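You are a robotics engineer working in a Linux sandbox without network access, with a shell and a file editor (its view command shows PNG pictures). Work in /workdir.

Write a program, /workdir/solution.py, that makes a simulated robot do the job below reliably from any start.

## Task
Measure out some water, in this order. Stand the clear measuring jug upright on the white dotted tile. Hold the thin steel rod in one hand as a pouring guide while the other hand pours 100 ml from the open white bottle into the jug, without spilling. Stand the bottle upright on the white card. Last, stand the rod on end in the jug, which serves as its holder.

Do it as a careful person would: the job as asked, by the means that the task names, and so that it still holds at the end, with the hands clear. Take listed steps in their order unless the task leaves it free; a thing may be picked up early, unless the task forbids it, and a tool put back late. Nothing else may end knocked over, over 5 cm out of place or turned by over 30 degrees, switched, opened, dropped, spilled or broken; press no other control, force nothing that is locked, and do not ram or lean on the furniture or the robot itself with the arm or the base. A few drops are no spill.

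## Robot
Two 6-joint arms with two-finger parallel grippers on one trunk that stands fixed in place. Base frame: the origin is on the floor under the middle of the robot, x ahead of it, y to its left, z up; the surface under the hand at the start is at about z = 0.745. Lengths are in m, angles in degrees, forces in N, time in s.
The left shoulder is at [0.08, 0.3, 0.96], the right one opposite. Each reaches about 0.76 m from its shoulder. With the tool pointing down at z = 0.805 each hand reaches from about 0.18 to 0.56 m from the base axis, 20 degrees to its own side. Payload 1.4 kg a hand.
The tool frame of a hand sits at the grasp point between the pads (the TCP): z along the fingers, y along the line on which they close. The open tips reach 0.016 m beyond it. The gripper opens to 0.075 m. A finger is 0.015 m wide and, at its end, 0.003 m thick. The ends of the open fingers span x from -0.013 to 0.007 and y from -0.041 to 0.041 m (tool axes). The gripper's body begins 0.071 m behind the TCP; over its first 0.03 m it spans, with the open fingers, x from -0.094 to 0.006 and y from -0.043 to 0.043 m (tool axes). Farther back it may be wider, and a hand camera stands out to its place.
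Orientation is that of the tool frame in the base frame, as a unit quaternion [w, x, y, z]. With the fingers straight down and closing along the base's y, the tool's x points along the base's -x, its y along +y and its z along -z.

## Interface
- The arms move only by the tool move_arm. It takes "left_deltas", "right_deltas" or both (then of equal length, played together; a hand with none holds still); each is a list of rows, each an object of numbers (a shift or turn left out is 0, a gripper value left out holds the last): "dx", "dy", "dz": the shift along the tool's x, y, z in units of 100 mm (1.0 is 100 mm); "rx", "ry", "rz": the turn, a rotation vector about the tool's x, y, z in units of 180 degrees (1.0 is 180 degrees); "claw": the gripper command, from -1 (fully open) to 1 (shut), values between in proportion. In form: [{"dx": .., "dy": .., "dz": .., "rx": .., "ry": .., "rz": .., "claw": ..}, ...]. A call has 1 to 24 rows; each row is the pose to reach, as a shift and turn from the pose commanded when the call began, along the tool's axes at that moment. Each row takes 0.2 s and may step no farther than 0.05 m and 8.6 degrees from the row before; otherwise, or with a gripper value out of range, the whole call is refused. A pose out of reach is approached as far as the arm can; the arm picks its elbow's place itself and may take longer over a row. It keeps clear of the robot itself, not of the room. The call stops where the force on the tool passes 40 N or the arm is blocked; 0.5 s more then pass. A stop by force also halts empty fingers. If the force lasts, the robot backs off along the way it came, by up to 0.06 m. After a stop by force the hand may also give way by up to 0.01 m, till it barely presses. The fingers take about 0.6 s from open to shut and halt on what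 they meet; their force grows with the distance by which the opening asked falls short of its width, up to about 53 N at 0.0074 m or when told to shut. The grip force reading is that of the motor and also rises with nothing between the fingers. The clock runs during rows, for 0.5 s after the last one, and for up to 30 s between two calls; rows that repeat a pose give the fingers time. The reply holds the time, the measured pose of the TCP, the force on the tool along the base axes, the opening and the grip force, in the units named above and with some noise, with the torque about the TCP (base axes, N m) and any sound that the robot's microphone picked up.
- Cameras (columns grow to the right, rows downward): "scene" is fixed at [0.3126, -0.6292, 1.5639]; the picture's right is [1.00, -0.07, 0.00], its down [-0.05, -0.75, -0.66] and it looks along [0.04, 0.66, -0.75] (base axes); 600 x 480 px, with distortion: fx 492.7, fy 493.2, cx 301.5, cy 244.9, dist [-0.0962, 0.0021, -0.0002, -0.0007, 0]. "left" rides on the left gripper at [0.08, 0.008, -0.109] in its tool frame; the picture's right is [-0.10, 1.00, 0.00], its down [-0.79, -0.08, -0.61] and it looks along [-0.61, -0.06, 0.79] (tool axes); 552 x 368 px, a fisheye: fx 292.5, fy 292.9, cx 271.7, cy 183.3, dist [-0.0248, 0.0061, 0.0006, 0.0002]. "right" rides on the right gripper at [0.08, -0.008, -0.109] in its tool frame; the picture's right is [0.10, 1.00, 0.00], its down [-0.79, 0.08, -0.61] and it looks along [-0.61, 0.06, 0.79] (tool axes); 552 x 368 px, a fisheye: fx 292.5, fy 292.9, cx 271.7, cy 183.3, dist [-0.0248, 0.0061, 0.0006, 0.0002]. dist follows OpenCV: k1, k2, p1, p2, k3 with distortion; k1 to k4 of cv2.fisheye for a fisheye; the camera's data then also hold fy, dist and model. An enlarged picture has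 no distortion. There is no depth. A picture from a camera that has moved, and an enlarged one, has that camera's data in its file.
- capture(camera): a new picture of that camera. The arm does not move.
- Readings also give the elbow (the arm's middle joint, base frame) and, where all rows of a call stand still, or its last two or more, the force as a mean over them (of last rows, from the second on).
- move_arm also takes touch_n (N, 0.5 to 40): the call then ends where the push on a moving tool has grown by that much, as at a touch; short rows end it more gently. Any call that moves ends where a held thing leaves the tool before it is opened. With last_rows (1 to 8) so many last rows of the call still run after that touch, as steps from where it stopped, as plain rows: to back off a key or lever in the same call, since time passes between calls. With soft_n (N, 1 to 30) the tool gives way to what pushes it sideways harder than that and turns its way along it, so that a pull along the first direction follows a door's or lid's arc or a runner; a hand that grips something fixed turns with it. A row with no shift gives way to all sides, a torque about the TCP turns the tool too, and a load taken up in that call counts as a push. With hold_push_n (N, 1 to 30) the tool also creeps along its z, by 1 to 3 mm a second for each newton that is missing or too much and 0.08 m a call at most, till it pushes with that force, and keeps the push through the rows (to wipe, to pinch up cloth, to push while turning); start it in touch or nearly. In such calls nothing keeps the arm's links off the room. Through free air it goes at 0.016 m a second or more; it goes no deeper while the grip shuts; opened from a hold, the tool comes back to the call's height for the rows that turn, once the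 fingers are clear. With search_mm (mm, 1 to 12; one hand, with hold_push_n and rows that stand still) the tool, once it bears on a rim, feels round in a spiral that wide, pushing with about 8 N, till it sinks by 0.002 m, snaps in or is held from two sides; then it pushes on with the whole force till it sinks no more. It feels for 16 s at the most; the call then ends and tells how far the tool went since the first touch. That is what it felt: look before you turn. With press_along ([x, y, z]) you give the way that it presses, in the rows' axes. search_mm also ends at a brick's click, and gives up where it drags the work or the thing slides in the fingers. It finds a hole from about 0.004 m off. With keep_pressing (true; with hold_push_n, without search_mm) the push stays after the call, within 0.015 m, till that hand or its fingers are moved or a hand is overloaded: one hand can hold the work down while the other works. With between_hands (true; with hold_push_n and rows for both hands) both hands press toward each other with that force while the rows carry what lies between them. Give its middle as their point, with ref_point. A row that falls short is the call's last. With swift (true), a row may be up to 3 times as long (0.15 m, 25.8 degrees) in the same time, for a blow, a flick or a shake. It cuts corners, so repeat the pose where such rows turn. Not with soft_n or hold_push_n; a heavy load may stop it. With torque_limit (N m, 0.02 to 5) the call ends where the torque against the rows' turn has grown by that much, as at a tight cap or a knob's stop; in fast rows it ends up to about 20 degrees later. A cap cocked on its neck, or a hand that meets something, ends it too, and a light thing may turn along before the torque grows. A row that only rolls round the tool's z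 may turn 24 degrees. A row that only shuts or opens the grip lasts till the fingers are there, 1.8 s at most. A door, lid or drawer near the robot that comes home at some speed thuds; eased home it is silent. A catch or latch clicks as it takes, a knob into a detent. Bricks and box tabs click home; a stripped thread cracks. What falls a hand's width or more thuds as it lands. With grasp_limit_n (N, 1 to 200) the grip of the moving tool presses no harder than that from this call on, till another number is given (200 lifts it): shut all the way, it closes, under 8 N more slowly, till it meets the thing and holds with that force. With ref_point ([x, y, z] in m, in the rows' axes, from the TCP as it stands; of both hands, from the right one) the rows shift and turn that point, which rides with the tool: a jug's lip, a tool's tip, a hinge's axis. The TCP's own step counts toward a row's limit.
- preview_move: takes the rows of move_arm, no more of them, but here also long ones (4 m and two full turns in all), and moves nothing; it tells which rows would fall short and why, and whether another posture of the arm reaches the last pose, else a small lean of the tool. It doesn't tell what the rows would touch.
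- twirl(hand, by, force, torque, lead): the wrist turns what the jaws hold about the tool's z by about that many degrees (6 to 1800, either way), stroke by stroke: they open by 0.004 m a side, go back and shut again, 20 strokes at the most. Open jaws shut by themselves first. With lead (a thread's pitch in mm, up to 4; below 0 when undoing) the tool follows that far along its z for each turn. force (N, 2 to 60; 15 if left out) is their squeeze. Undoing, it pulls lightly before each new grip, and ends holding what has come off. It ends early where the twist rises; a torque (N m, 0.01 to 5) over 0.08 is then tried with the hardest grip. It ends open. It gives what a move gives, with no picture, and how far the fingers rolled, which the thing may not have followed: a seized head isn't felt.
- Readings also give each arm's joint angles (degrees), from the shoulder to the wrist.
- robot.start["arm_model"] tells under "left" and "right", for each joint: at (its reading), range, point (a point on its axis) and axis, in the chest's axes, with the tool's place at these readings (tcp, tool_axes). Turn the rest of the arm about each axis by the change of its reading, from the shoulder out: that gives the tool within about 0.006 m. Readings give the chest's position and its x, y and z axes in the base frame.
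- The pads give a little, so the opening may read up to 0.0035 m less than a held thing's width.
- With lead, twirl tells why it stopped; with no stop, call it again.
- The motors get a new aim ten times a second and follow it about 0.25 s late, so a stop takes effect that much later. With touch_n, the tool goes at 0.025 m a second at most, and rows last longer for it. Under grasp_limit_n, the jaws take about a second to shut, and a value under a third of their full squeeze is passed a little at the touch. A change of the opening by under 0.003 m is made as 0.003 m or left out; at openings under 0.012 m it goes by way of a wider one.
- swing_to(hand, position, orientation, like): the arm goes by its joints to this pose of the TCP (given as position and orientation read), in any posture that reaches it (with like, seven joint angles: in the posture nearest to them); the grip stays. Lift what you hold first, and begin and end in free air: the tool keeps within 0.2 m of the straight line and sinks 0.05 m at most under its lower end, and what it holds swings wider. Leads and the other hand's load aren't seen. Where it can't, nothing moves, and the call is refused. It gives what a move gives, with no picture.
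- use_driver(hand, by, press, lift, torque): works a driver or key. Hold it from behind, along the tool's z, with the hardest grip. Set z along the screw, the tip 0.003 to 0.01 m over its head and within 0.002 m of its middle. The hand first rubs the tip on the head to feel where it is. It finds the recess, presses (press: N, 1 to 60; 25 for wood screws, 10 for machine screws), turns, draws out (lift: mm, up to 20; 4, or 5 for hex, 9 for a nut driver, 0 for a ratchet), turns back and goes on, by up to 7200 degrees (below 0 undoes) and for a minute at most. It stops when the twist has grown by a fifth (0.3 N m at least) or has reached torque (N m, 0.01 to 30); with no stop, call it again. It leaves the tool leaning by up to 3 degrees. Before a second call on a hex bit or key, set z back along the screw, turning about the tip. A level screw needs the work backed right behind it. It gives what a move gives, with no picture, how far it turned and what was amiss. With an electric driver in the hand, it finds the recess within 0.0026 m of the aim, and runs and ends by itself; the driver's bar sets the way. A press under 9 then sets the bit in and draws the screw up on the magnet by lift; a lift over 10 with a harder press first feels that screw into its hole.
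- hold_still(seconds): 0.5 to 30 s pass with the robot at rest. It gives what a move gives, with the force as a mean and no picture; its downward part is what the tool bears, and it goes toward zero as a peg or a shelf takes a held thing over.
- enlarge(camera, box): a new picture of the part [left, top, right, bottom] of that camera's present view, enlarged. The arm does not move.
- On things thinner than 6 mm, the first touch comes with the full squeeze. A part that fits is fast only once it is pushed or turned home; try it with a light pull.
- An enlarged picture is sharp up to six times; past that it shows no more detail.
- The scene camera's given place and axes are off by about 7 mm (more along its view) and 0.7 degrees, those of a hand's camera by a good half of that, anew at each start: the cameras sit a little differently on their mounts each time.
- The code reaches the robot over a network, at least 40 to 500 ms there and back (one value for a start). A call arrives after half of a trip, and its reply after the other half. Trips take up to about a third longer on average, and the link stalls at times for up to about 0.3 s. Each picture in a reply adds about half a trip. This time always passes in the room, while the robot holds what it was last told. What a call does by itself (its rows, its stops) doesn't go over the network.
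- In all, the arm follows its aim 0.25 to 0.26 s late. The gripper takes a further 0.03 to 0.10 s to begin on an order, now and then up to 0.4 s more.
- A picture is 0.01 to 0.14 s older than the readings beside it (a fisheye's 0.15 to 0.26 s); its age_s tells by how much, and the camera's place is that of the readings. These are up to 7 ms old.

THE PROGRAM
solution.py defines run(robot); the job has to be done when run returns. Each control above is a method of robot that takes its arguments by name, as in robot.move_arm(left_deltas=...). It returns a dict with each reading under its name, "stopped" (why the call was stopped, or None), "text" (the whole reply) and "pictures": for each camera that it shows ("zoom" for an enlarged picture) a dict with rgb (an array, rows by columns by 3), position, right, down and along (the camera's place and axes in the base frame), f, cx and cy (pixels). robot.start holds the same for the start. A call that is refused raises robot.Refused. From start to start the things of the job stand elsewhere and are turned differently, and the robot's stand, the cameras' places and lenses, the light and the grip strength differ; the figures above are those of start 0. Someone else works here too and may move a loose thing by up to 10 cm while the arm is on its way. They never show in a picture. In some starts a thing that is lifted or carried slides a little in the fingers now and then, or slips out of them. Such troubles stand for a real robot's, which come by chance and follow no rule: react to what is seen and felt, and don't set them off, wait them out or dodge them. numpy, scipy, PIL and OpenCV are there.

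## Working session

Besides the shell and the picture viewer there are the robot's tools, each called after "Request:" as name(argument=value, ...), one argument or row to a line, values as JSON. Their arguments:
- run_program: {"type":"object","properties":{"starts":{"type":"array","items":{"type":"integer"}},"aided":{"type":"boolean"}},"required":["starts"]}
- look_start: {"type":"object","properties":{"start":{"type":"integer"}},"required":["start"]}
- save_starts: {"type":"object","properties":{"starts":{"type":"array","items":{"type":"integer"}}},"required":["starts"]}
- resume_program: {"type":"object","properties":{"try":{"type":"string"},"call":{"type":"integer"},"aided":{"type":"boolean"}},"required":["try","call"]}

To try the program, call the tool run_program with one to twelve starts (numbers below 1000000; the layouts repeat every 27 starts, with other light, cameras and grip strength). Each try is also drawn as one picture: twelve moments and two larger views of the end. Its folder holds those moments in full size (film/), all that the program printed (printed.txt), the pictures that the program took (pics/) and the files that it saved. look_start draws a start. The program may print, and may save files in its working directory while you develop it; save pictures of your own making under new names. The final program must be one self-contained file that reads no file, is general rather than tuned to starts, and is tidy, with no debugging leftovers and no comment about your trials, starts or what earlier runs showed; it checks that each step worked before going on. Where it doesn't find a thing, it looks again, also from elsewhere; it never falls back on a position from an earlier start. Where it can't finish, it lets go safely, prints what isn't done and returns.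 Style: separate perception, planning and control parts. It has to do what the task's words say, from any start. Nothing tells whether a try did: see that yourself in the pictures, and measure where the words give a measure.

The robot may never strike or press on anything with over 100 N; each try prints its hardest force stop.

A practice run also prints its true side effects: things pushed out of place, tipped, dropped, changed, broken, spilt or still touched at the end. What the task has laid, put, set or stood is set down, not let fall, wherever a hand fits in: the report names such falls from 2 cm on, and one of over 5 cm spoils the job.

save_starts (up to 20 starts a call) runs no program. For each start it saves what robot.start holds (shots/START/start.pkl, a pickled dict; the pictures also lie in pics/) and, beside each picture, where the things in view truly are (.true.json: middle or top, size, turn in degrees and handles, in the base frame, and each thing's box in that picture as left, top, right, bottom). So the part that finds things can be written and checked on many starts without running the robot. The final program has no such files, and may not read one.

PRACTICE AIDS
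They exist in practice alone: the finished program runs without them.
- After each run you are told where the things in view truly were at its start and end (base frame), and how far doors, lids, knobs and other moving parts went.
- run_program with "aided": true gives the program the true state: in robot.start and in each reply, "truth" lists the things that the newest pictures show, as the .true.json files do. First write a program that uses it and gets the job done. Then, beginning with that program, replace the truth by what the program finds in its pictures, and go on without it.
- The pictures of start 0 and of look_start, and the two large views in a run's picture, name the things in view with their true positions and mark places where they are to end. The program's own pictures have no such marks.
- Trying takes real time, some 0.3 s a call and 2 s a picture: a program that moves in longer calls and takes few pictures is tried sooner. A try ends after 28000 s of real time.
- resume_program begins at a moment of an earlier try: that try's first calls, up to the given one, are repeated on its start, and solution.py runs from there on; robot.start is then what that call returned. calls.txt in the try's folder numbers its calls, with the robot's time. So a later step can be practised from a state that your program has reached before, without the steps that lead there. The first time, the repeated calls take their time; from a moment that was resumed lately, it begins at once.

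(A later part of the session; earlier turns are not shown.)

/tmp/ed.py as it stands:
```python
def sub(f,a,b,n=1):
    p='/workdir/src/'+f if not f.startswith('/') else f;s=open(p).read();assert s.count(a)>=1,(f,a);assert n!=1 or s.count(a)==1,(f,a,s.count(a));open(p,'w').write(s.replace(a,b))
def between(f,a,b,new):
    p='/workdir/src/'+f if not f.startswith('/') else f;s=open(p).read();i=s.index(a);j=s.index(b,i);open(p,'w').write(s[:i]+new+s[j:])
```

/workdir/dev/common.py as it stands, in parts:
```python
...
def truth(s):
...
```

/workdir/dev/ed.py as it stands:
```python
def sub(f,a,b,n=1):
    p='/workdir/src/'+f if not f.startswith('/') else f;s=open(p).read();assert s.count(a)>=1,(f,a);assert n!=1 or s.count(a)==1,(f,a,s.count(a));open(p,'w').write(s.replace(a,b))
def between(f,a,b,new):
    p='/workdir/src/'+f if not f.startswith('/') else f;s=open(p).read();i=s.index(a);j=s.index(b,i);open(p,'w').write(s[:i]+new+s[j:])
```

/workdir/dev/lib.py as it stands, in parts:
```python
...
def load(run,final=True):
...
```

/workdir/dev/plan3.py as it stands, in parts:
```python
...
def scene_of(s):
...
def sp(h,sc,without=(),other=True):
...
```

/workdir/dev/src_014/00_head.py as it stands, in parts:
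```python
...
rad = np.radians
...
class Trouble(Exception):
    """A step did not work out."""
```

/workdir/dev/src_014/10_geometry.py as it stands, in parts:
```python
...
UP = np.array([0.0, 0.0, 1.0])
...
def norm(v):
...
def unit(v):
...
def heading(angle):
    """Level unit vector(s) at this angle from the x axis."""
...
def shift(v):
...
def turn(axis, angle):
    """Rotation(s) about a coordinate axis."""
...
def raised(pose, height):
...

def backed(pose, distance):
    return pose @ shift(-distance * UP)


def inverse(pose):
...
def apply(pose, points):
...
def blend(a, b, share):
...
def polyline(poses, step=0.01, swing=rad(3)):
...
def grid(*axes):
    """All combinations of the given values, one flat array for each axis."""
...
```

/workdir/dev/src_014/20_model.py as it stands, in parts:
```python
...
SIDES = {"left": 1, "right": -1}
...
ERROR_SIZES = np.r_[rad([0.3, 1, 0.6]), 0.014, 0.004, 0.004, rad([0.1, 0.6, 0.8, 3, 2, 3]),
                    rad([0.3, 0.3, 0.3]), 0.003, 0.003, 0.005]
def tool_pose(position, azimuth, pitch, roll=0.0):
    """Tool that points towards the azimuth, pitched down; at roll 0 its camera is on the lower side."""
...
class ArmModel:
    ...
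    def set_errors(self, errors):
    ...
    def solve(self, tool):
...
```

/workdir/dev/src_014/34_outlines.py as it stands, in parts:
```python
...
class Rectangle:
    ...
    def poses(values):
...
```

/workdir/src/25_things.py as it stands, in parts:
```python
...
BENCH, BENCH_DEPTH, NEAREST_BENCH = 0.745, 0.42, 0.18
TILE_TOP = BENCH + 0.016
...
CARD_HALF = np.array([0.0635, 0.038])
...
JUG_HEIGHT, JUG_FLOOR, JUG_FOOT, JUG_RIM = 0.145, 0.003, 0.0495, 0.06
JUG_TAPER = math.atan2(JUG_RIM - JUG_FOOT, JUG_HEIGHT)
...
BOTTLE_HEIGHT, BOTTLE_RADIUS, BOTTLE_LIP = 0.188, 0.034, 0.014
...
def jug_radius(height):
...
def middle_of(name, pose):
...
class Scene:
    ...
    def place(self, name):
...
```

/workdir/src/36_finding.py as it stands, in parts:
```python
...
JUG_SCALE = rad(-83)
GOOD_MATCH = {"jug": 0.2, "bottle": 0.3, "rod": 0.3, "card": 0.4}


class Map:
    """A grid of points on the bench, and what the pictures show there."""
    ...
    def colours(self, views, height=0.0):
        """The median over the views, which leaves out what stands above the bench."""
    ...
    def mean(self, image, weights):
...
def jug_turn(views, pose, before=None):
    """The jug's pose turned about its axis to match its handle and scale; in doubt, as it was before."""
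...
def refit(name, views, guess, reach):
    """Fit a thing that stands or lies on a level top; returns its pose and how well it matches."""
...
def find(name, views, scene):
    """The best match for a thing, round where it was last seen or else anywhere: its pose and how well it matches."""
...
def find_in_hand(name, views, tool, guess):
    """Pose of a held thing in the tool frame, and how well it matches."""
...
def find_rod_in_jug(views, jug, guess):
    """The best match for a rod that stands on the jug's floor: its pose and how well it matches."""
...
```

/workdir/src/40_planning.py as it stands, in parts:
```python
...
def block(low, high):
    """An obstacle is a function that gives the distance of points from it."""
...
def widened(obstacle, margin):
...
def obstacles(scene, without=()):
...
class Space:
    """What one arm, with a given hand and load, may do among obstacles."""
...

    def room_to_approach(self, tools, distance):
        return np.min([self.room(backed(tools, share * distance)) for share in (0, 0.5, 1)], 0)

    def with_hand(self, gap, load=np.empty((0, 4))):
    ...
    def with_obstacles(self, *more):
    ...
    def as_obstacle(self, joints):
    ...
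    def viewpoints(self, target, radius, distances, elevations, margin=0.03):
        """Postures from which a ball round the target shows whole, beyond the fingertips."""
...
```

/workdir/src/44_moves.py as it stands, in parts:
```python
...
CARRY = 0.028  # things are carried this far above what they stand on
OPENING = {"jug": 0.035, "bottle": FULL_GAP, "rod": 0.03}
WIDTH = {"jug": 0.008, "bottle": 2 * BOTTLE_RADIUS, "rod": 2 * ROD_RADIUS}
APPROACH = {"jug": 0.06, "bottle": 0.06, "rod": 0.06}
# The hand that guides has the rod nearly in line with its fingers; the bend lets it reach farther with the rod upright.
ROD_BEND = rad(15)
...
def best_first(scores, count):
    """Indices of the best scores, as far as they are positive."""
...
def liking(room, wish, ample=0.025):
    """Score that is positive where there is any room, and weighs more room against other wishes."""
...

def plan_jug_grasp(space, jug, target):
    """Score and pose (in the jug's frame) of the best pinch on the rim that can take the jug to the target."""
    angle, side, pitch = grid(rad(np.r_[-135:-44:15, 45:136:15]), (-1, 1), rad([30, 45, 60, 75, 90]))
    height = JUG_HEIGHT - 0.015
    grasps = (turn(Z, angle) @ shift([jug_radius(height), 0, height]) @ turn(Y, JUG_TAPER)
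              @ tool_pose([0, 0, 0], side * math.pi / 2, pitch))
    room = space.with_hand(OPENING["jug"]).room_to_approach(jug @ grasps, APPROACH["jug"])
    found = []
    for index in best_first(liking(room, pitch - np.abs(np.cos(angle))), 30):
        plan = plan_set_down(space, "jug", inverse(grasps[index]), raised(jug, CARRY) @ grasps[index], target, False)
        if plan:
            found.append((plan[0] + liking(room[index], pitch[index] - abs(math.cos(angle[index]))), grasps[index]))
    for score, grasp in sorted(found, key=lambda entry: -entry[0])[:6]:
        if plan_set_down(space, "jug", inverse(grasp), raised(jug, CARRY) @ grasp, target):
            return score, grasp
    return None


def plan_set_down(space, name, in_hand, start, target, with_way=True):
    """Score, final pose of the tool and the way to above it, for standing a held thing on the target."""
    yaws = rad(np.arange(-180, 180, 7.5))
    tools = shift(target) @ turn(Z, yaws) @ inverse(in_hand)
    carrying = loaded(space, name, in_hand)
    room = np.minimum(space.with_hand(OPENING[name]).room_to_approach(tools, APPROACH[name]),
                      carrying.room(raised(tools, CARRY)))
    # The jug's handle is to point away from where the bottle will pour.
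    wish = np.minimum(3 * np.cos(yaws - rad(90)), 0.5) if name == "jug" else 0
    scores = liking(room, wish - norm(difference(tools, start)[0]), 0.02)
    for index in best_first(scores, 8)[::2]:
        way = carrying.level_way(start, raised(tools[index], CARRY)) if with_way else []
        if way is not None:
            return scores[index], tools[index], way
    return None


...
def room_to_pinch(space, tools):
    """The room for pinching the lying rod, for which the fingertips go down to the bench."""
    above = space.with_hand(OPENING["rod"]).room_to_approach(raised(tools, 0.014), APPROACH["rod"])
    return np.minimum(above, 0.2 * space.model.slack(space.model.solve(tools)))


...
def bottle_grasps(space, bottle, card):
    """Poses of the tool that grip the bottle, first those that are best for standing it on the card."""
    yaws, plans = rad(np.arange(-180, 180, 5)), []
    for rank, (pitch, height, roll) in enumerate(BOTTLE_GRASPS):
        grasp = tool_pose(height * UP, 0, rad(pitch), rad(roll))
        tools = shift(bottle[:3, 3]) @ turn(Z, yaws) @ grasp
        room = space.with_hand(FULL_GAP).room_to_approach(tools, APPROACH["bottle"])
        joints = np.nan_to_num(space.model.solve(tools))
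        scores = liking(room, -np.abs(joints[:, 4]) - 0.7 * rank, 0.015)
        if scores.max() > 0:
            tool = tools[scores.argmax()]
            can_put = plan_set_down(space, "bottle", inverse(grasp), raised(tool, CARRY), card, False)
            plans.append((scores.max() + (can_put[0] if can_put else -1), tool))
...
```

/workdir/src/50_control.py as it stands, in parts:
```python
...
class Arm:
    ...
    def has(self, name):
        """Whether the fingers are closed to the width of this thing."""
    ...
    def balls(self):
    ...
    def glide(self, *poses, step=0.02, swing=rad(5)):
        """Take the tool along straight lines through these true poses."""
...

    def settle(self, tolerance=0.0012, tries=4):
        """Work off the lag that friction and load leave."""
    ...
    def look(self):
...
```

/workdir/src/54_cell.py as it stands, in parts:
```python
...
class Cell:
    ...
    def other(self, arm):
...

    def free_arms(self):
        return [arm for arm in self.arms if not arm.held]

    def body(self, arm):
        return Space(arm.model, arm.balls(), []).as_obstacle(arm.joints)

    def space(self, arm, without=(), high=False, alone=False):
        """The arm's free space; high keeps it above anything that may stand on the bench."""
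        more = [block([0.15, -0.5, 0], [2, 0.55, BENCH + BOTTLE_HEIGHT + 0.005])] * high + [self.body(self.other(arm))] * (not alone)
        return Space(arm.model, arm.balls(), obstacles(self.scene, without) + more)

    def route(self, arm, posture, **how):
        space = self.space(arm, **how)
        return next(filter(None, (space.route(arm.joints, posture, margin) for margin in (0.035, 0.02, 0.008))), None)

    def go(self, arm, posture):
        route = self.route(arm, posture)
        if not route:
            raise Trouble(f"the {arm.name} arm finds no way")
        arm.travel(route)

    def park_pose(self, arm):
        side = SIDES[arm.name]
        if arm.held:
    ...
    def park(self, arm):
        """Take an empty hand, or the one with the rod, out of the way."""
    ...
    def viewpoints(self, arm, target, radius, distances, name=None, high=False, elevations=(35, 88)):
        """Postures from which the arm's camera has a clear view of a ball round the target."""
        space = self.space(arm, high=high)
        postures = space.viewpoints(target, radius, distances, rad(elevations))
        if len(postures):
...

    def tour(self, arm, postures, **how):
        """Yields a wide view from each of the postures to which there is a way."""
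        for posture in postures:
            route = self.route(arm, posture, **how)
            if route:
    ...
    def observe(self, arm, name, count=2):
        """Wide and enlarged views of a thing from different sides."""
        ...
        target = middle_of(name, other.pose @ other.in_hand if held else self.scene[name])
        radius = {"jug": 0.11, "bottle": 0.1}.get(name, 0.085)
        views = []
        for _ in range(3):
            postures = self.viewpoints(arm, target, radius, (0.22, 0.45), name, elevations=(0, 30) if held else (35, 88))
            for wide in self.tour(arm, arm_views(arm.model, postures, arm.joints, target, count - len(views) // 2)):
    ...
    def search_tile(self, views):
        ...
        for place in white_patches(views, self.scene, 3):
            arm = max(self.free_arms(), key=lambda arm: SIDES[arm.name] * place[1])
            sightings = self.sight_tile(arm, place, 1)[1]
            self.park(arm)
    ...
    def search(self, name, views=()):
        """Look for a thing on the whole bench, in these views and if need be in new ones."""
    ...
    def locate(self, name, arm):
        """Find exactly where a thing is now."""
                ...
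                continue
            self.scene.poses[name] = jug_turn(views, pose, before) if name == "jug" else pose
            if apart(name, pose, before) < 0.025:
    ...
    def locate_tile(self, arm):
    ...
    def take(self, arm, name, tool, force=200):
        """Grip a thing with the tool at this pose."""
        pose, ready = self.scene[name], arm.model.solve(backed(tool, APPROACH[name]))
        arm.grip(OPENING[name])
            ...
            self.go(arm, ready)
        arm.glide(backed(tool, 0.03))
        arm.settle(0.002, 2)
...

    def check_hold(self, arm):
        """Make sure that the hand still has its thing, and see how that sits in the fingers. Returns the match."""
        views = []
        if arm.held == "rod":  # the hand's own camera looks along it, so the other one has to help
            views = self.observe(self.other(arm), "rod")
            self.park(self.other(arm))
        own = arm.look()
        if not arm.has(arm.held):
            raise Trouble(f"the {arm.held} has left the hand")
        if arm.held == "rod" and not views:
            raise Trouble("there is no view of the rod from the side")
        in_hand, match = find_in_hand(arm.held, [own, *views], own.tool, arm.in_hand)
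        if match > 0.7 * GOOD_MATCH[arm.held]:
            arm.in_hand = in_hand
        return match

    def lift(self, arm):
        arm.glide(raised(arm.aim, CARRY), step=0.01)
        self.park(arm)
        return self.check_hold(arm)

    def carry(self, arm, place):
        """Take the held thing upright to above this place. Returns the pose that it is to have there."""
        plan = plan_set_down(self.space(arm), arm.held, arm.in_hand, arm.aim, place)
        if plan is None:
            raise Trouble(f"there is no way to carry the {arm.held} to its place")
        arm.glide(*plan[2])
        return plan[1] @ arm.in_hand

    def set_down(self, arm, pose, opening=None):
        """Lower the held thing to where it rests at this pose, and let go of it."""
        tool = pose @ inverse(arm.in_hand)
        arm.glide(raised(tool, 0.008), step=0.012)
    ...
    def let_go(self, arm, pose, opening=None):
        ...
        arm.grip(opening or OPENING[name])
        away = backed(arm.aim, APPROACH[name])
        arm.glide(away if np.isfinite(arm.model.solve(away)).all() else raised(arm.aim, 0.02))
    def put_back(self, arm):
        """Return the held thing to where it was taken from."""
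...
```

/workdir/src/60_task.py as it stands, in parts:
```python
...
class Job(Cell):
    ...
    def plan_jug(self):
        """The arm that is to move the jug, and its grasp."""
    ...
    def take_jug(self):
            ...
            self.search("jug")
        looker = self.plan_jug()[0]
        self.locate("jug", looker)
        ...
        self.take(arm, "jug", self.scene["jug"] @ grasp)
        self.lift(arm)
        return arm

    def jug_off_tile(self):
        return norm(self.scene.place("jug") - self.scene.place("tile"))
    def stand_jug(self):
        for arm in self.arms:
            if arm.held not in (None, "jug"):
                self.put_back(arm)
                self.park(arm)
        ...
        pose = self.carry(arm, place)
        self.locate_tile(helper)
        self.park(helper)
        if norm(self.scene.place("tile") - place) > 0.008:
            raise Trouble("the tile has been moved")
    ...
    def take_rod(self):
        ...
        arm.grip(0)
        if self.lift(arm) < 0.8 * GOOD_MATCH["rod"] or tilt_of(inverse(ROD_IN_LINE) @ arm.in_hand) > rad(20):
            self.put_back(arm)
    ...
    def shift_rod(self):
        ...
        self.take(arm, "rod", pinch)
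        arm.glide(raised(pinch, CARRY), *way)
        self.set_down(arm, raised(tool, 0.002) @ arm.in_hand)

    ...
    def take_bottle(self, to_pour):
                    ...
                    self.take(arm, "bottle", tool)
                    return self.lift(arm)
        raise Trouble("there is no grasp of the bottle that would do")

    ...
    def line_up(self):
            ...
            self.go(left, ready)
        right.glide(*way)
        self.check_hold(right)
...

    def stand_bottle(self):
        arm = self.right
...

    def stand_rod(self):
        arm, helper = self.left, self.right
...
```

```bash
cd /workdir/dev && cat > q12.py <<'E'
from lib import *
import re
for d in sorted(glob.glob('/workdir/runs/01[4-9]_start*')):
    if not os.path.exists(d+'/views.pkl'): continue
    L=pickle.load(open(d+'/views.pkl','rb'))
    m=re.search(r'tile \[\s*(\S+)\s+(\S+)',open(d+'/printed.txt').read())
    if not m: continue
    off=np.array([float(m[1]),float(m[2]),0])
    for i,r in enumerate(L):
        for h,(n,ih,pose) in (r.get('held') or {}).items():
            if n=='jug': break
        else: continue
        t=r['truth']['measuring jug'];p=L[i-1]['truth']['measuring jug']
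        ax=lambda t:np.array(t['centre'])+off-.0143*heading(rad(t['yaw']))
        fwd=unit(pose[:3,2]*[1,1,0]) if pose[2,2]>-.99 else unit(np.cross(pose[:3,1],UP))
        print(d[-11:],h,'pitch',np.degrees(np.arcsin(-pose[2,2])).round(),'gap',r['gap'],'yaw',p['yaw'],t['yaw'],'tilt',t['tilt'],'axis ahead of TCP (mm): before',((ax(p)-pose[:3,3])@fwd*1e3).round(1),'after',((ax(t)-pose[:3,3])@fwd*1e3).round(1),'believed',((middle_of('jug',pose@ih)-pose[:3,3])@fwd*1e3).round(1),'z',t['foot_top_z'],(pose@ih)[2,3].round(3))
        break
E
python q12.py
```

```text
/014_start0 left pitch 32.0 gap 0.0068 yaw -155.0 -163.0 tilt 2 axis ahead of TCP (mm): before 6.9 after -6.6 believed -1.2 z [0.744, 0.894] 0.748
/014_start1 left pitch 33.0 gap 0.0076 yaw 175.0 166.0 tilt 3 axis ahead of TCP (mm): before 11.3 after -8.7 believed -1.2 z [0.746, 0.899] 0.75
014_start15 left pitch 31.0 gap 0.0068 yaw -107.0 -113.0 tilt 2 axis ahead of TCP (mm): before 5.7 after -6.0 believed -0.5 z [0.753, 0.903] 0.759
014_start21 left pitch 32.0 gap 0.0067 yaw -48.0 -53.0 tilt 4 axis ahead of TCP (mm): before 6.6 after -4.1 believed 1.5 z [0.747, 0.903] 0.753
/014_start4 left pitch 46.0 gap 0.0046 yaw -108.0 -109.0 tilt 1 axis ahead of TCP (mm): before 2.5 after -1.4 believed 1.8 z [0.759, 0.906] 0.76
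/014_start8 left pitch 33.0 gap 0.0075 yaw 169.0 160.0 tilt 2 axis ahead of TCP (mm): before 6.6 after -10.8 believed -0.8 z [0.744, 0.895] 0.749
019_start29 left pitch 31.0 gap 0.0077 yaw -102.0 -112.0 tilt 2 axis ahead of TCP (mm): before 2.0 after -10.0 believed 0.0 z [0.751, 0.902] 0.755
019_start30 left pitch 47.0 gap 0.0051 yaw 126.0 129.0 tilt 1 axis ahead of TCP (mm): before 11.3 after 1.6 believed 2.8 z [0.761, 0.909] 0.763
019_start32 left pitch 33.0 gap 0.0072 yaw 9.0 2.0 tilt 4 axis ahead of TCP (mm): before 9.0 after -6.5 believed 0.5 z [0.744, 0.901] 0.753
019_start36 left pitch 33.0 gap 0.0074 yaw -78.0 -69.0 tilt 2 axis ahead of TCP (mm): before 8.5 after -8.6 believed -1.8 z [0.743, 0.895] 0.748
019_start38 left pitch 33.0 gap 0.0086 yaw -177.0 -170.0 tilt 3 axis ahead of TCP (mm): before 6.9 after -7.4 believed 0.3 z [0.745, 0.899] 0.749
019_start48 left pitch 33.0 gap 0.0081 yaw -53.0 -62.0 tilt 4 axis ahead of TCP (mm): before 13.0 after -3.8 believed 1.0 z [0.748, 0.903] 0.753
```

```bash
cd /workdir && cp -r src dev/src_019 && cd dev && cat > e20.py <<'E'
from ed import *
G,P,M,C,L,T='10_geometry.py','40_planning.py','44_moves.py','50_control.py','54_cell.py','60_task.py'
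sub(G,'''def backed(pose, distance):
    return pose @ shift(-distance * UP)
''','''def backed(pose, distance, height=0.0):
    return raised(pose @ shift(-distance * UP), height)
''')
sub(P,'''    def room_to_approach(self, tools, distance):
        return np.min([self.room(backed(tools, share * distance)) for share in (0, 0.5, 1)], 0)
''','''    def room_to_approach(self, tools, distance, height=0.0):
        return np.min([self.room(backed(tools, share * distance, share * height)) for share in (0, 0.5, 1)], 0)
''')
sub(M,'''OPENING = {"jug": 0.035,''','''LIFT = {"jug": CARRY + TILE_TOP - BENCH, "bottle": CARRY, "rod": CARRY}
OPENING = {"jug": 0.042,''')
sub(M,'''APPROACH = {"jug": 0.06, "bottle": 0.06, "rod": 0.06}
''','''# The open hand comes from, and goes back to, so far behind and above its grasp.
APPROACH = {"jug": (0.03, 0.04), "bottle": (0.06, 0), "rod": (0.06, 0)}
''')
between(M,'def plan_jug_grasp','def plan_set_down','''def plan_jug_grasp(space, jug, target):
    """Score and pose (in the jug's frame) of the best pinch on the rim that can take the jug to the target."""
    angle, side, pitch = grid(rad(np.r_[-150:-44:15, 45:151:15]), (-1, 1), rad([22, 30, 45, 60, 75, 90]))
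    # Fingers that come in flat overlap the curved wall mostly behind the TCP.
    ahead, height = np.interp(pitch, rad([22, 30, 45]), [0.012, 0.007, 0]), JUG_HEIGHT - 0.015
    grasps = (turn(Z, angle) @ shift([jug_radius(height), 0, height]) @ turn(Y, JUG_TAPER)
              @ tool_pose(np.outer(side * ahead, [0, 1, 0]), side * math.pi / 2, pitch))
    room = np.minimum(space.with_hand(OPENING["jug"]).room_to_approach(jug @ grasps, *APPROACH["jug"]),
                      space.with_hand(WIDTH["jug"]).room(raised(jug, LIFT["jug"]) @ grasps))
    scores = liking(room, pitch - np.abs(np.cos(angle))) * np.where((pitch < rad(25)) | (np.abs(angle) > rad(140)), 0.1, 1)

    def set_down(grasp, with_way):
        return plan_set_down(space, "jug", inverse(grasp), raised(jug, LIFT["jug"]) @ grasp, target, with_way)

    plans = [(set_down(grasps[index], False), index) for index in best_first(scores, len(scores))]
    ranked = sorted(((plan[0] + scores[index], index) for plan, index in plans if plan), reverse=True)
    return next(((score, grasps[index]) for score, index in ranked[:15] if set_down(grasps[index], True)), None)


''')
sub(M,'APPROACH[name]),','*APPROACH[name]),')
sub(M,', APPROACH["rod"])',', *APPROACH["rod"])',2)
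sub(M,', APPROACH["bottle"])',', *APPROACH["bottle"])')
sub(C,'''    def settle(self,''','''    def haul(self, *poses):
        """Glide with a load, in short stages, so that it does not sag on the way."""
        for pose in polyline([self.aim, *poses], 0.07, rad(25)):
            self.glide(pose)
            self.settle(0.004, 3)

    def settle(self,''')
between(L,'    def free_arms','    def go(','''    def free_arms(self):
        return [arm for arm in self.arms if not arm.held]

    def nearest(self, place):
        return max(self.free_arms(), key=lambda arm: SIDES[arm.name] * place[1])

    def body(self, arm):
        return Space(arm.model, arm.balls(), []).as_obstacle(arm.joints)

    def space(self, arm, without=(), alone=False):
        others = [] if alone else [self.body(self.other(arm))]
        return Space(arm.model, arm.balls(), obstacles(self.scene, without) + others)

    def airspace(self, arm, high=False):
        """The space for quick moves, well away from the other arm; high keeps above anything that may stand on the bench."""
        layer = [block([0.15, -0.5, 0], [2, 0.55, BENCH + BOTTLE_HEIGHT + 0.005])] if high else []
        return self.space(arm, alone=True).with_obstacles(widened(self.body(self.other(arm)), 0.03), *layer)

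    def route(self, arm, posture, high=False):
        space = self.airspace(arm, high)
        return next(filter(None, (space.route(arm.joints, posture, margin) for margin in (0.035, 0.02, 0.008))), None)

''')
sub(L,'''        space = self.space(arm, high=high)
        postures = space.viewpoints(''','''        postures = self.airspace(arm, high).viewpoints(''')
sub(L,'def tour(self, arm, postures, **how):','def tour(self, arm, postures, high=False):')
sub(L,'self.route(arm, posture, **how)','self.route(arm, posture, high)')
sub(L,'''        radius = {"jug": 0.11, "bottle": 0.1}.get(name, 0.085)
''','''        radius = {"jug": 0.11, "bottle": 0.1}.get(name, 0.085)
        elevations = (0, 30) if held and name == "rod" else (35, 88)
''')
sub(L,'elevations=(0, 30) if held else (35, 88))','elevations=elevations)')
sub(L,'arm = max(self.free_arms(), key=lambda arm: SIDES[arm.name] * place[1])\n            sightings','arm = self.nearest(place)\n            sightings')
sub(L,'''jug_turn(views, pose, before) if name == "jug" else pose''','''jug_turn(views, pose, before if name in self.taken_from else None) if name == "jug" else pose''')
sub(L,'arm.model.solve(backed(tool, APPROACH[name]))','arm.model.solve(backed(tool, *APPROACH[name]))')
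sub(L,'arm.glide(backed(tool, 0.03))','arm.glide(blend(arm.aim, tool, 0.5))')
between(L,'    def check_hold','    def set_down','''    def check_hold(self, arm):
        """Make sure that the hand still has its thing, and see how that sits in the fingers. Returns the match."""
        views, helper = [], self.other(arm)
        if arm.held != "bottle":  # the hand's own camera looks along the rod and sees little of the jug
            views = self.observe(helper, arm.held)
            self.park(helper)
            if not views:
                raise Trouble(f"the {helper.name} camera gets no view of the {arm.held}")
        own = arm.look()
        if not arm.has(arm.held):
            raise Trouble(f"the {arm.held} has left the hand")
        in_hand, match = find_in_hand(arm.held, [own, *views], own.tool, arm.in_hand)
        if match > 0.7 * GOOD_MATCH[arm.held]:
            arm.in_hand = in_hand
        return match

    def lift(self, arm):
        arm.glide(raised(arm.aim, LIFT[arm.held]), step=0.01)
        arm.settle(0.003)

    def plan_carry(self, arm, place):
        return plan_set_down(self.space(arm), arm.held, arm.in_hand, arm.aim, place)

    def carry(self, arm, place):
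        """Take the held thing upright to above this place. Returns the pose that it is to have there."""
        plan = self.plan_carry(arm, place)
        if plan is None:
            raise Trouble(f"there is no way to carry the {arm.held} to its place")
        arm.haul(*plan[2])
        return plan[1] @ arm.in_hand

''')
sub(L,'away = backed(arm.aim, APPROACH[name])','away = backed(arm.aim, *APPROACH[name])')
between(T,'        looker = self.plan_jug()[0]','    def jug_off_tile','''        self.locate("jug", self.nearest(self.scene.place("jug")))
        arm, grasp = self.plan_jug()
        self.park(self.other(arm))
        self.take(arm, "jug", self.scene["jug"] @ grasp)
        self.lift(arm)
        return arm

''')
sub(T,'''            if arm.held not in (None, "jug"):
''','''            if arm.held and not (arm.held == "jug" and self.plan_carry(arm, self.scene.place("tile"))):
''')
sub(T,'''        self.locate_tile(helper)
        self.park(helper)
        if''','''        self.locate_tile(helper)
        if''')
sub(T,'''        if self.lift(arm) < 0.8''','''        self.lift(arm)
        self.park(arm)
        if self.check_hold(arm) < 0.8''')
sub(T,'''        arm.glide(raised(pinch, CARRY), *way)
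''','''        self.lift(arm)
        arm.haul(*way)
''')
sub(T,'''                    return self.lift(arm)
''','''                    self.lift(arm)
                    return self.check_hold(arm)
''')
sub(T,'right.glide(*way)','right.haul(*way)')
between(T,'    def stand_bottle','    def stand_rod','''    def bottle_stands_on_card(self):
        self.park(self.right)
        self.park(self.left)
        self.locate("bottle", self.right)
        self.locate("card", self.right)
        return (np.abs(apply(inverse(self.scene["card"]), self.scene.place("bottle"))[:2]) < CARD_HALF - 0.024).all()

    def stand_bottle(self):
        arm = self.right
        if arm.held and not self.plan_carry(arm, self.scene.place("card")):
            self.put_back(arm)
        if not arm.held:
            if self.bottle_stands_on_card():
                return
            self.take_bottle(False)
        pose = self.carry(arm, self.scene.place("card"))
        self.check_hold(arm)
        self.set_down(arm, pose)
        if not self.bottle_stands_on_card():
            raise Trouble("the bottle does not stand on the card")

    def rod_stands_in_jug(self):
        views = []
        for arm in self.arms:
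            views += self.observe(arm, "jug")
            self.park(arm)
        jug = refit("jug", views, self.scene["jug"], 0.005)[0]
        rod, match = find_rod_in_jug(views, jug, self.scene["rod"])
        if match < max(ROD_IN_JUG_MATCH, find("rod", views, self.scene)[1]):
            return False
        self.scene.poses.update(jug=jug, rod=rod)
        return True

''')
sub('36_finding.py','''"card": 0.4}
''','''"card": 0.4}
ROD_IN_JUG_MATCH = 0.22
''')
E
python e20.py && sed -i 's/raised(sc\[.jug.\],CARRY)@g/raised(sc["jug"],LIFT["jug"])@g/' plan4.py && time python plan4.py 2>&1 | cut -c1-170
```

```text
0 l grasp#0 25 dn n8 bearing 120 slant 42 entry 0.026 way 1 card 2.0 1 rest lean 11/11 gap 0.014 18.8s
1 l shift 0.12 grasp#0 25 dn n8 bearing 150 slant 34 entry 0.022 way 1 card 2.0 1 rest lean 11/11 gap 0.014 3.2s
2 l grasp#0 25 dn n8 bearing 130 slant 34 entry 0.016 way 2 card 2.0 1 rest lean 11/31 gap 0.014 2.3s
3 l shift 0.09 grasp#0 25 dn n8 bearing 150 slant 34 entry 0.017 way 1 card 1.9 1 rest lean 11/11 gap 0.014 3.4s
4 l shift 0.03 grasp#0 25 up n8 bearing 120 slant 26 entry 0.024 way 1 card 2.0 1 rest lean 11/21 gap 0.014 3.3s
5 r shift 0.03 grasp#0 25 dn n8 bearing 140 slant 34 entry 0.017 way 1 card 2.0 1 rest lean 11/11 gap 0.014 3.4s
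6 l grasp#0 25 dn n8 bearing 140 slant 42 entry 0.014 way 2 card 2.0 1 rest lean 11/31 gap 0.014 2.1s
7 l shift 0.02 grasp#0 25 dn n8 bearing 130 slant 42 entry 0.012 way 1 card 2.0 1 rest lean 11/41 gap 0.014 4.1s
8 l grasp#0 25 dn n8 bearing 130 slant 34 entry 0.025 way 1 card 1.9 1 rest lean 11/31 gap 0.014 1.5s
9 r grasp#0 25 dn n8 bearing 140 slant 34 entry 0.017 way 1 card 2.0 1 rest lean 11/31 gap 0.014 2.2s
10 l shift 0.06 grasp#0 25 dn n8 bearing 130 slant 34 entry 0.016 way 1 card 2.0 1 rest lean 11/11 gap 0.014 3.5s
11 l grasp#0 25 dn n8 bearing 130 slant 34 entry 0.016 way 2 card 2.0 1 rest lean 11/21 gap 0.014 2.0s
12 l shift 0.07 grasp#0 25 up n8 bearing 160 slant 18 entry 0.011 way 2 card 2.0 1 rest lean 11/41 gap 0.014 3.6s
13 l shift 0.06 grasp#0 25 dn n8 bearing 140 slant 34 entry 0.018 way 2 card 2.0 1 rest lean 11/41 gap 0.014 3.8s
14 JUGWAY FAIL
15 l shift 0.19 grasp#0 25 dn n8 bearing 150 slant 34 entry 0.016 way 2 card 2.0 1 rest lean 11/11 gap 0.014 5.3s
16 r shift 0.04 grasp#0 25 up n8 bearing 120 slant 18 entry 0.010 way 1 card 2.0 1 rest lean 11/11 gap 0.014 5.3s
17 l grasp#0 20 dn n8 bearing 120 slant 34 entry 0.017 way 1 card 2.0 2 rest lean 11/21 gap 0.014 1.6s
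18 l shift 0.07 grasp#0 25 dn n8 bearing 120 slant 42 entry 0.014 way 1 card 2.0 1 rest lean 11/21 gap 0.014 4.7s
19 l grasp#0 25 dn n7 bearing 120 slant 34 entry 0.012 way 1 card 2.0 1 rest lean 11/11 gap 0.014 3.5s
20 l shift 0.04 grasp#0 25 dn n8 bearing 150 slant 34 entry 0.016 way 2 card 2.0 1 rest lean 11/41 gap 0.014 4.5s
21 l grasp#0 25 dn n6 bearing 130 slant 42 entry 0.026 way 1 card 2.0 1 rest lean 15/25 gap 0.021 2.0s
22 l grasp#0 25 dn n8 bearing 150 slant 34 entry 0.016 way 1 card 2.0 1 rest lean 11/21 gap 0.014 3.9s
23 l grasp#0 25 dn n8 bearing 130 slant 34 entry 0.016 way 1 card 1.9 1 rest lean 11/11 gap 0.014 1.8s
24 l shift 0.03 grasp#0 25 dn n8 bearing 130 slant 34 entry 0.011 way 2 card 2.0 1 rest lean 11/11 gap 0.014 4.7s
25 l shift 0.07 grasp#0 25 dn n8 bearing 130 slant 42 entry 0.026 way 1 card 2.0 1 rest lean 11/11 gap 0.014 4.5s
26 l grasp#0 25 dn n8 bearing 120 slant 34 entry 0.013 way 1 card 2.0 1 rest lean 11/31 gap 0.014 2.3s
real	1m55.749s
user	1m52.520s
sys	0m3.334s
```

```bash
cd /workdir/dev && cat > q13.py <<'E'
from plan3 import *
for s in range(27):
    sc=scene_of(s);t=time.time();o=[]
    for h in SIDES:
        S=sp(h,sc,['jug'],False);r=plan_jug_grasp(S,sc['jug'],sc.place('tile'))
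        if r:
            g=r[1];T=sc['jug']@g;ways=[plan_set_down(S,'jug',inverse(g),raised(sc['jug'],LIFT['jug'])@g,sc.place('tile')) for _ in range(3)]
            o+=[f"{h[0]} {r[0]:.1f} p{np.degrees(math.asin(-T[2,2])):.0f} a{np.degrees(math.atan2(g[1,3],g[0,3])):.0f} ways {[w and len(w[2]) for w in ways]}"]
        else: o+=[h[0]+' -']
    f=lambda n:'%s(%.2f,%.2f)'%(n[0],*sc.place(n)[:2])
    print(s,f'e{sc.bench_edge:.2f}',*[f(n) for n in ('jug','tile','bottle','card')],*o,f'{time.time()-t:.1f}s',flush=True)
E
python q13.py
```

```text
0 e0.24 j(0.58,-0.06) t(0.32,-0.07) b(0.39,-0.19) c(0.52,-0.26) l 3.6 p30 a-97 ways [1, 1, 1] r 3.5 p45 a75 ways [3, 3, 3] 13.3s
1 e0.29 j(0.59,0.13) t(0.34,-0.00) b(0.41,-0.14) c(0.59,-0.11) l 3.7 p30 a-52 ways [1, 1, 1] r 3.3 p30 a-52 ways [1, 1, 1] 0.2s
2 e0.34 j(0.70,0.14) t(0.42,-0.06) b(0.37,-0.21) c(0.63,-0.23) l 3.1 p30 a-142 ways [2, 2, 2] r - 0.5s
3 e0.19 j(0.47,0.03) t(0.26,-0.08) b(0.39,-0.22) c(0.53,-0.20) l 3.5 p30 a112 ways [1, 1, 1] r 3.7 p30 a-128 ways [2, 2, 2] 0.7s
4 e0.24 j(0.48,-0.05) t(0.29,-0.01) b(0.28,-0.23) c(0.57,-0.24) l 3.9 p30 a-142 ways [1, 1, 1] r 4.0 p45 a90 ways [2, 2, 2] 0.8s
5 e0.24 j(0.57,0.06) t(0.34,-0.05) b(0.47,-0.20) c(0.59,-0.19) l 3.2 p30 a113 ways [1, 1, 1] r 3.5 p30 a-113 ways [1, 1, 1] 0.2s
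6 e0.29 j(0.56,0.15) t(0.45,-0.06) b(0.44,-0.22) c(0.64,-0.14) l 3.9 p30 a-112 ways [1, 1, 1] r 3.9 p30 a-127 ways [1, 1, 1] 0.2s
7 e0.24 j(0.60,0.06) t(0.38,-0.09) b(0.39,-0.29) c(0.55,-0.26) l 3.3 p30 a52 ways [1, 1, 1] r 3.4 p30 a97 ways [1, 1, 1] 0.2s
8 e0.39 j(0.69,0.06) t(0.47,-0.09) b(0.51,-0.28) c(0.76,-0.20) l 3.3 p30 a-67 ways [1, 1, 1] r 2.2 p22 a117 ways [1, 1, 1] 0.1s
9 e0.29 j(0.65,-0.08) t(0.36,-0.03) b(0.36,-0.21) c(0.51,-0.22) l 3.1 p30 a-83 ways [1, 1, 1] r 3.9 p30 a-112 ways [1, 1, 1] 0.2s
10 e0.29 j(0.63,0.19) t(0.39,0.01) b(0.37,-0.18) c(0.59,-0.07) l 3.4 p30 a113 ways [1, 1, 1] r - 0.1s
11 e0.34 j(0.68,0.20) t(0.42,-0.09) b(0.38,-0.24) c(0.61,-0.23) l 3.6 p30 a-52 ways [1, 1, 1] r - 0.1s
12 e0.24 j(0.56,0.06) t(0.38,-0.00) b(0.29,-0.25) c(0.48,-0.19) l 3.3 p30 a112 ways [1, 1, 1] r 3.3 p30 a68 ways [1, 1, 1] 0.2s
13 e0.24 j(0.46,0.14) t(0.39,-0.08) b(0.38,-0.21) c(0.58,-0.26) l 4.1 p30 a97 ways [1, 1, 1] r 4.1 p45 a45 ways [1, 1, 1] 0.3s
14 e0.24 j(0.55,0.03) t(0.33,0.11) b(0.39,-0.08) c(0.58,-0.17) l 3.2 p30 a112 ways [1, 1, 1] r 3.4 p30 a142 ways [1, 1, 1] 13.8s
15 e0.19 j(0.50,0.13) t(0.34,0.03) b(0.33,-0.12) c(0.51,-0.15) l 3.9 p30 a-127 ways [1, 1, 1] r 3.0 p30 a-142 ways [1, 1, 1] 0.2s
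16 e0.19 j(0.47,-0.07) t(0.30,-0.10) b(0.30,-0.29) c(0.53,-0.27) l 3.7 p30 a98 ways [1, 1, 1] r 4.1 p86 a-120 ways [1, 1, 1] 0.4s
17 e0.29 j(0.64,0.00) t(0.42,-0.12) b(0.38,-0.28) c(0.56,-0.16) l 3.6 p30 a-52 ways [1, 1, 1] r 3.6 p30 a82 ways [1, 1, 1] 0.2s
18 e0.29 j(0.64,0.12) t(0.45,0.02) b(0.37,-0.16) c(0.58,-0.16) l 3.2 p30 a-68 ways [2, 2, 2] r 2.0 p22 a-132 ways [1, 1, 1] 2.9s
19 e0.24 j(0.57,0.15) t(0.34,0.04) b(0.41,-0.24) c(0.52,-0.21) l 3.5 p30 a83 ways [1, 1, 1] r 3.1 p30 a-128 ways [1, 1, 1] 0.2s
20 e0.19 j(0.53,0.22) t(0.34,0.05) b(0.29,-0.17) c(0.52,-0.03) l 3.5 p30 a-112 ways [1, 1, 1] r 2.1 p22 a-102 ways [1, 1, 1] 0.2s
21 e0.29 j(0.60,0.10) t(0.47,-0.14) b(0.50,-0.28) c(0.66,-0.22) l 3.3 p30 a-113 ways [2, 2, 2] r 3.3 p30 a-53 ways [1, 1, 1] 0.6s
22 e0.24 j(0.55,-0.01) t(0.39,0.11) b(0.32,-0.23) c(0.49,-0.18) l 3.8 p30 a113 ways [1, 1, 1] r 4.0 p30 a-38 ways [2, 2, 2] 1.5s
23 e0.24 j(0.56,0.14) t(0.31,-0.03) b(0.47,-0.16) c(0.61,-0.14) l 3.6 p30 a68 ways [1, 1, 1] r 3.2 p30 a113 ways [1, 1, 1] 0.2s
24 e0.29 j(0.58,0.09) t(0.41,0.03) b(0.37,-0.11) c(0.62,-0.08) l 4.1 p30 a98 ways [1, 1, 1] r 4.0 p30 a-128 ways [1, 1, 1] 0.3s
25 e0.19 j(0.52,0.11) t(0.32,0.03) b(0.30,-0.17) c(0.48,-0.13) l 3.6 p30 a-112 ways [1, 1, 1] r 2.7 p30 a52 ways [2, 2, 2] 0.6s
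26 e0.29 j(0.63,0.08) t(0.39,-0.11) b(0.40,-0.24) c(0.60,-0.21) l 3.6 p30 a-67 ways [1, 1, 1] r 3.2 p30 a82 ways [1, 1, 1] 0.2s
```

```bash
cd /workdir/dev && cat > q14.py <<'E'
from plan3 import *
rng=np.random.default_rng(1)
def trial(s,move):
    sc=scene_of(s)
    for m in M.values(): m.set_errors(rng.normal(size=18)*ERROR_SIZES*.8)
    sc.bench_edge+=rng.normal()*.004
    if move:
        for _ in range(200):
            p=sc.place('jug')+rng.uniform(.04,.1)*heading(rng.uniform(0,7))
            if sc.bench_edge+.06<p[0]<sc.bench_edge+.37 and all(norm((p-sc.place(n))[:2])>r for n,r in dict(tile=.13,bottle=.11,card=.11,rod=.12,cap=.09).items()): sc['jug'][:3,3]=p;break
    out=[]
    for h in SIDES:
        S=sp(h,sc,['jug'],False);r=plan_jug_grasp(S,sc['jug'],sc.place('tile'))
        out.append((r[0],np.degrees(math.asin(-(sc['jug']@r[1])[2,2]))) if r else (0,0))
    return max(out),sc
if __name__=='__main__':
  for move in (0,1):
    R=[]
    for s in range(27):
        for k in range(2):
            t=time.time();r,sc=trial(s,move);R.append((*r,time.time()-t))
            if r[0]<2.9: print(move,s,np.round(r,1),sc.bench_edge.round(3),sc.place('jug')[:2].round(2),flush=True)
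    R=np.array(R);print('move',move,'fail',(R[:,0]==0).mean(),'scores',np.percentile(R[:,0],[5,25,50]).round(2),'time',R[:,2].mean().round(1),R[:,2].max().round())
E
time python q14.py
```

```text
move 0 fail 0.0 scores [3.15 3.43 3.57] time 1.2 22.0Traceback (most recent call last):
  File "/workdir/dev/q14.py", line 22, in <module>
    if r[0]<2.9: print(move,s,np.round(r,1),sc.bench_edge.round(3),sc.place('jug')[:2].round(2),flush=True)
                                            ^^^^^^^^^^^^^^^^^^^
AttributeError: 'float' object has no attribute 'round'

real	1m32.081s
user	1m31.038s
sys	0m1.220s
```

```bash
cd /workdir/dev && sed -i 's/sc.bench_edge.round(3)/round(sc.bench_edge,3)/; s/for move in (0,1)/for move in (1,)/; s/for k in range(2)/for k in range(4)/' q14.py && time python q14.py; grep -n "" ../runs/019_start34/printed.txt | head -20 | cut -c1-200
```

```text
1 8 [ 2.2 21.9] 0.384 [0.73 0.08]
1 8 [ 2.2 21.9] 0.394 [0.76 0.11]
1 8 [ 2.2 21.9] 0.386 [0.75 0.03]
move 1 fail 0.0 scores [3.23 3.52 3.84] time 0.8 46.0
1:[88 t150 v47] calibrate 19 1.4 0.7
2:[88 t150 v47] tile [-0.0027 -0.0063  0.    ] err [0. 0. 8.] yaw -145/-145 tilt 0.0/0
3:[88 t150 v47] find bottle 26 0.60 err [ 1. -1.  0.] yaw 0/-82 tilt 0.0/0
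4:[88 t150 v47] find card 26 0.77 err [ 0. -1.  1.] yaw 87/87 tilt 0.0/0
5:[88 t150 v47] find rod 26 0.41 err [-1. -4. -2.] yaw -46/-43 tilt 91.6/0
6:[88 t150 v47] find jug 26 0.33 err [27. -7.  1.] yaw 0/154 tilt 0.0/0
7:[88 t150 v47]   turn err [ 26. -11.   1.] yaw -13/154 tilt 0.0/0
8:[88 t150 v47] == done get_bearings
9:Trouble in standing the jug on the tile: neither hand can take the jug to the tile.
10:Trouble in standing the jug on the tile: neither hand can take the jug to the tile.
11:Trouble in standing the jug on the tile: neither hand can take the jug to the tile.
12:Trouble in standing the jug on the tile: neither hand can take the jug to the tile.
13:Trouble in standing the jug on the tile: neither hand can take the jug to the tile.
14:Not done: standing the jug on the tile.
15:Not done: pouring the water along the rod.
16:Not done: standing the bottle on the card.
17:Not done: standing the rod in the jug.
18:The jug holds about 0 ml.
19:real time 271 cpu 28 calls 108 pictures 48 MB 465
real	1m32.493s
user	1m31.619s
sys	0m0.987s
```

```bash
cd /workdir/dev && cat > q15.py <<'E'
from lib import *
from common import truth
for d in sorted(glob.glob('/workdir/runs/01[49]_start*')):
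    s=int(d.split('start')[1]);L=pickle.load(open(d+'/views.pkl','rb'));V=load(d)
    if s in(34,44):
        e,poses,mm=pickle.load(open(f'/tmp/sc{s}.pkl','rb'))
        for v in V: v.model.set_errors(mm[v.model.name][1]);v.locate()
    W=[v for v,r in zip(V,L) if v.fisheye is not None and not r['errors'].any()]
    out=[]
    for w in (W[:2],W):
        area = Map((0.12, -0.15), (0.5, 0.35), 0.004)
        profile = np.median(np.exp(area.colours(w).mean(2)), 1)
        rise = ndimage.gaussian_filter1d(profile, 2, order=1) / profile[-15:].mean()
        out.append((area.points[rise.argmax(), 0, 0].round(3),rise.max().round(3)))
    print(s,len(W),np.array(out).ravel(),'true',round(truth(s%27)['bottle cap']['centre'][0]-.34,3),'used',sorted({round(float(r['edge']),3) for r in L if r['edge']}))
E
python q15.py
```

```text
0 48 [0.236 0.076 0.236 0.077] true 0.24 used [0.19, 0.24, 0.272, 0.276]
1 27 [0.284 0.113 0.288 0.107] true 0.29 used [0.19, 0.284, 0.292]
15 31 [0.188 0.074 0.188 0.083] true 0.19 used [0.188, 0.19]
21 27 [0.288 0.116 0.288 0.092] true 0.29 used [0.19, 0.276, 0.292]
4 27 [0.24  0.084 0.24  0.077] true 0.24 used [0.19, 0.24, 0.244]
8 31 [0.384 0.098 0.388 0.107] true 0.39 used [0.19, 0.288, 0.38, 0.388, 0.396]
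29 28 [0.344 0.105 0.348 0.105] true 0.34 used [0.18, 0.258, 0.348]
30 28 [0.18  0.076 0.18  0.07 ] true 0.19 used [0.18]
32 27 [0.236 0.08  0.236 0.072] true 0.24 used [0.18, 0.198, 0.236]
34 27 [0.24  0.075 0.24  0.07 ] true 0.24 used [0.18]
36 27 [0.284 0.117 0.284 0.103] true 0.29 used [0.18, 0.242, 0.284]
38 28 [0.328 0.106 0.328 0.089] true 0.34 used [0.18, 0.306, 0.328]
44 29 [0.288 0.109 0.292 0.096] true 0.29 used [0.18, 0.246]
48 27 [0.288 0.114 0.288 0.091] true 0.29 used [0.18, 0.238, 0.292]
```

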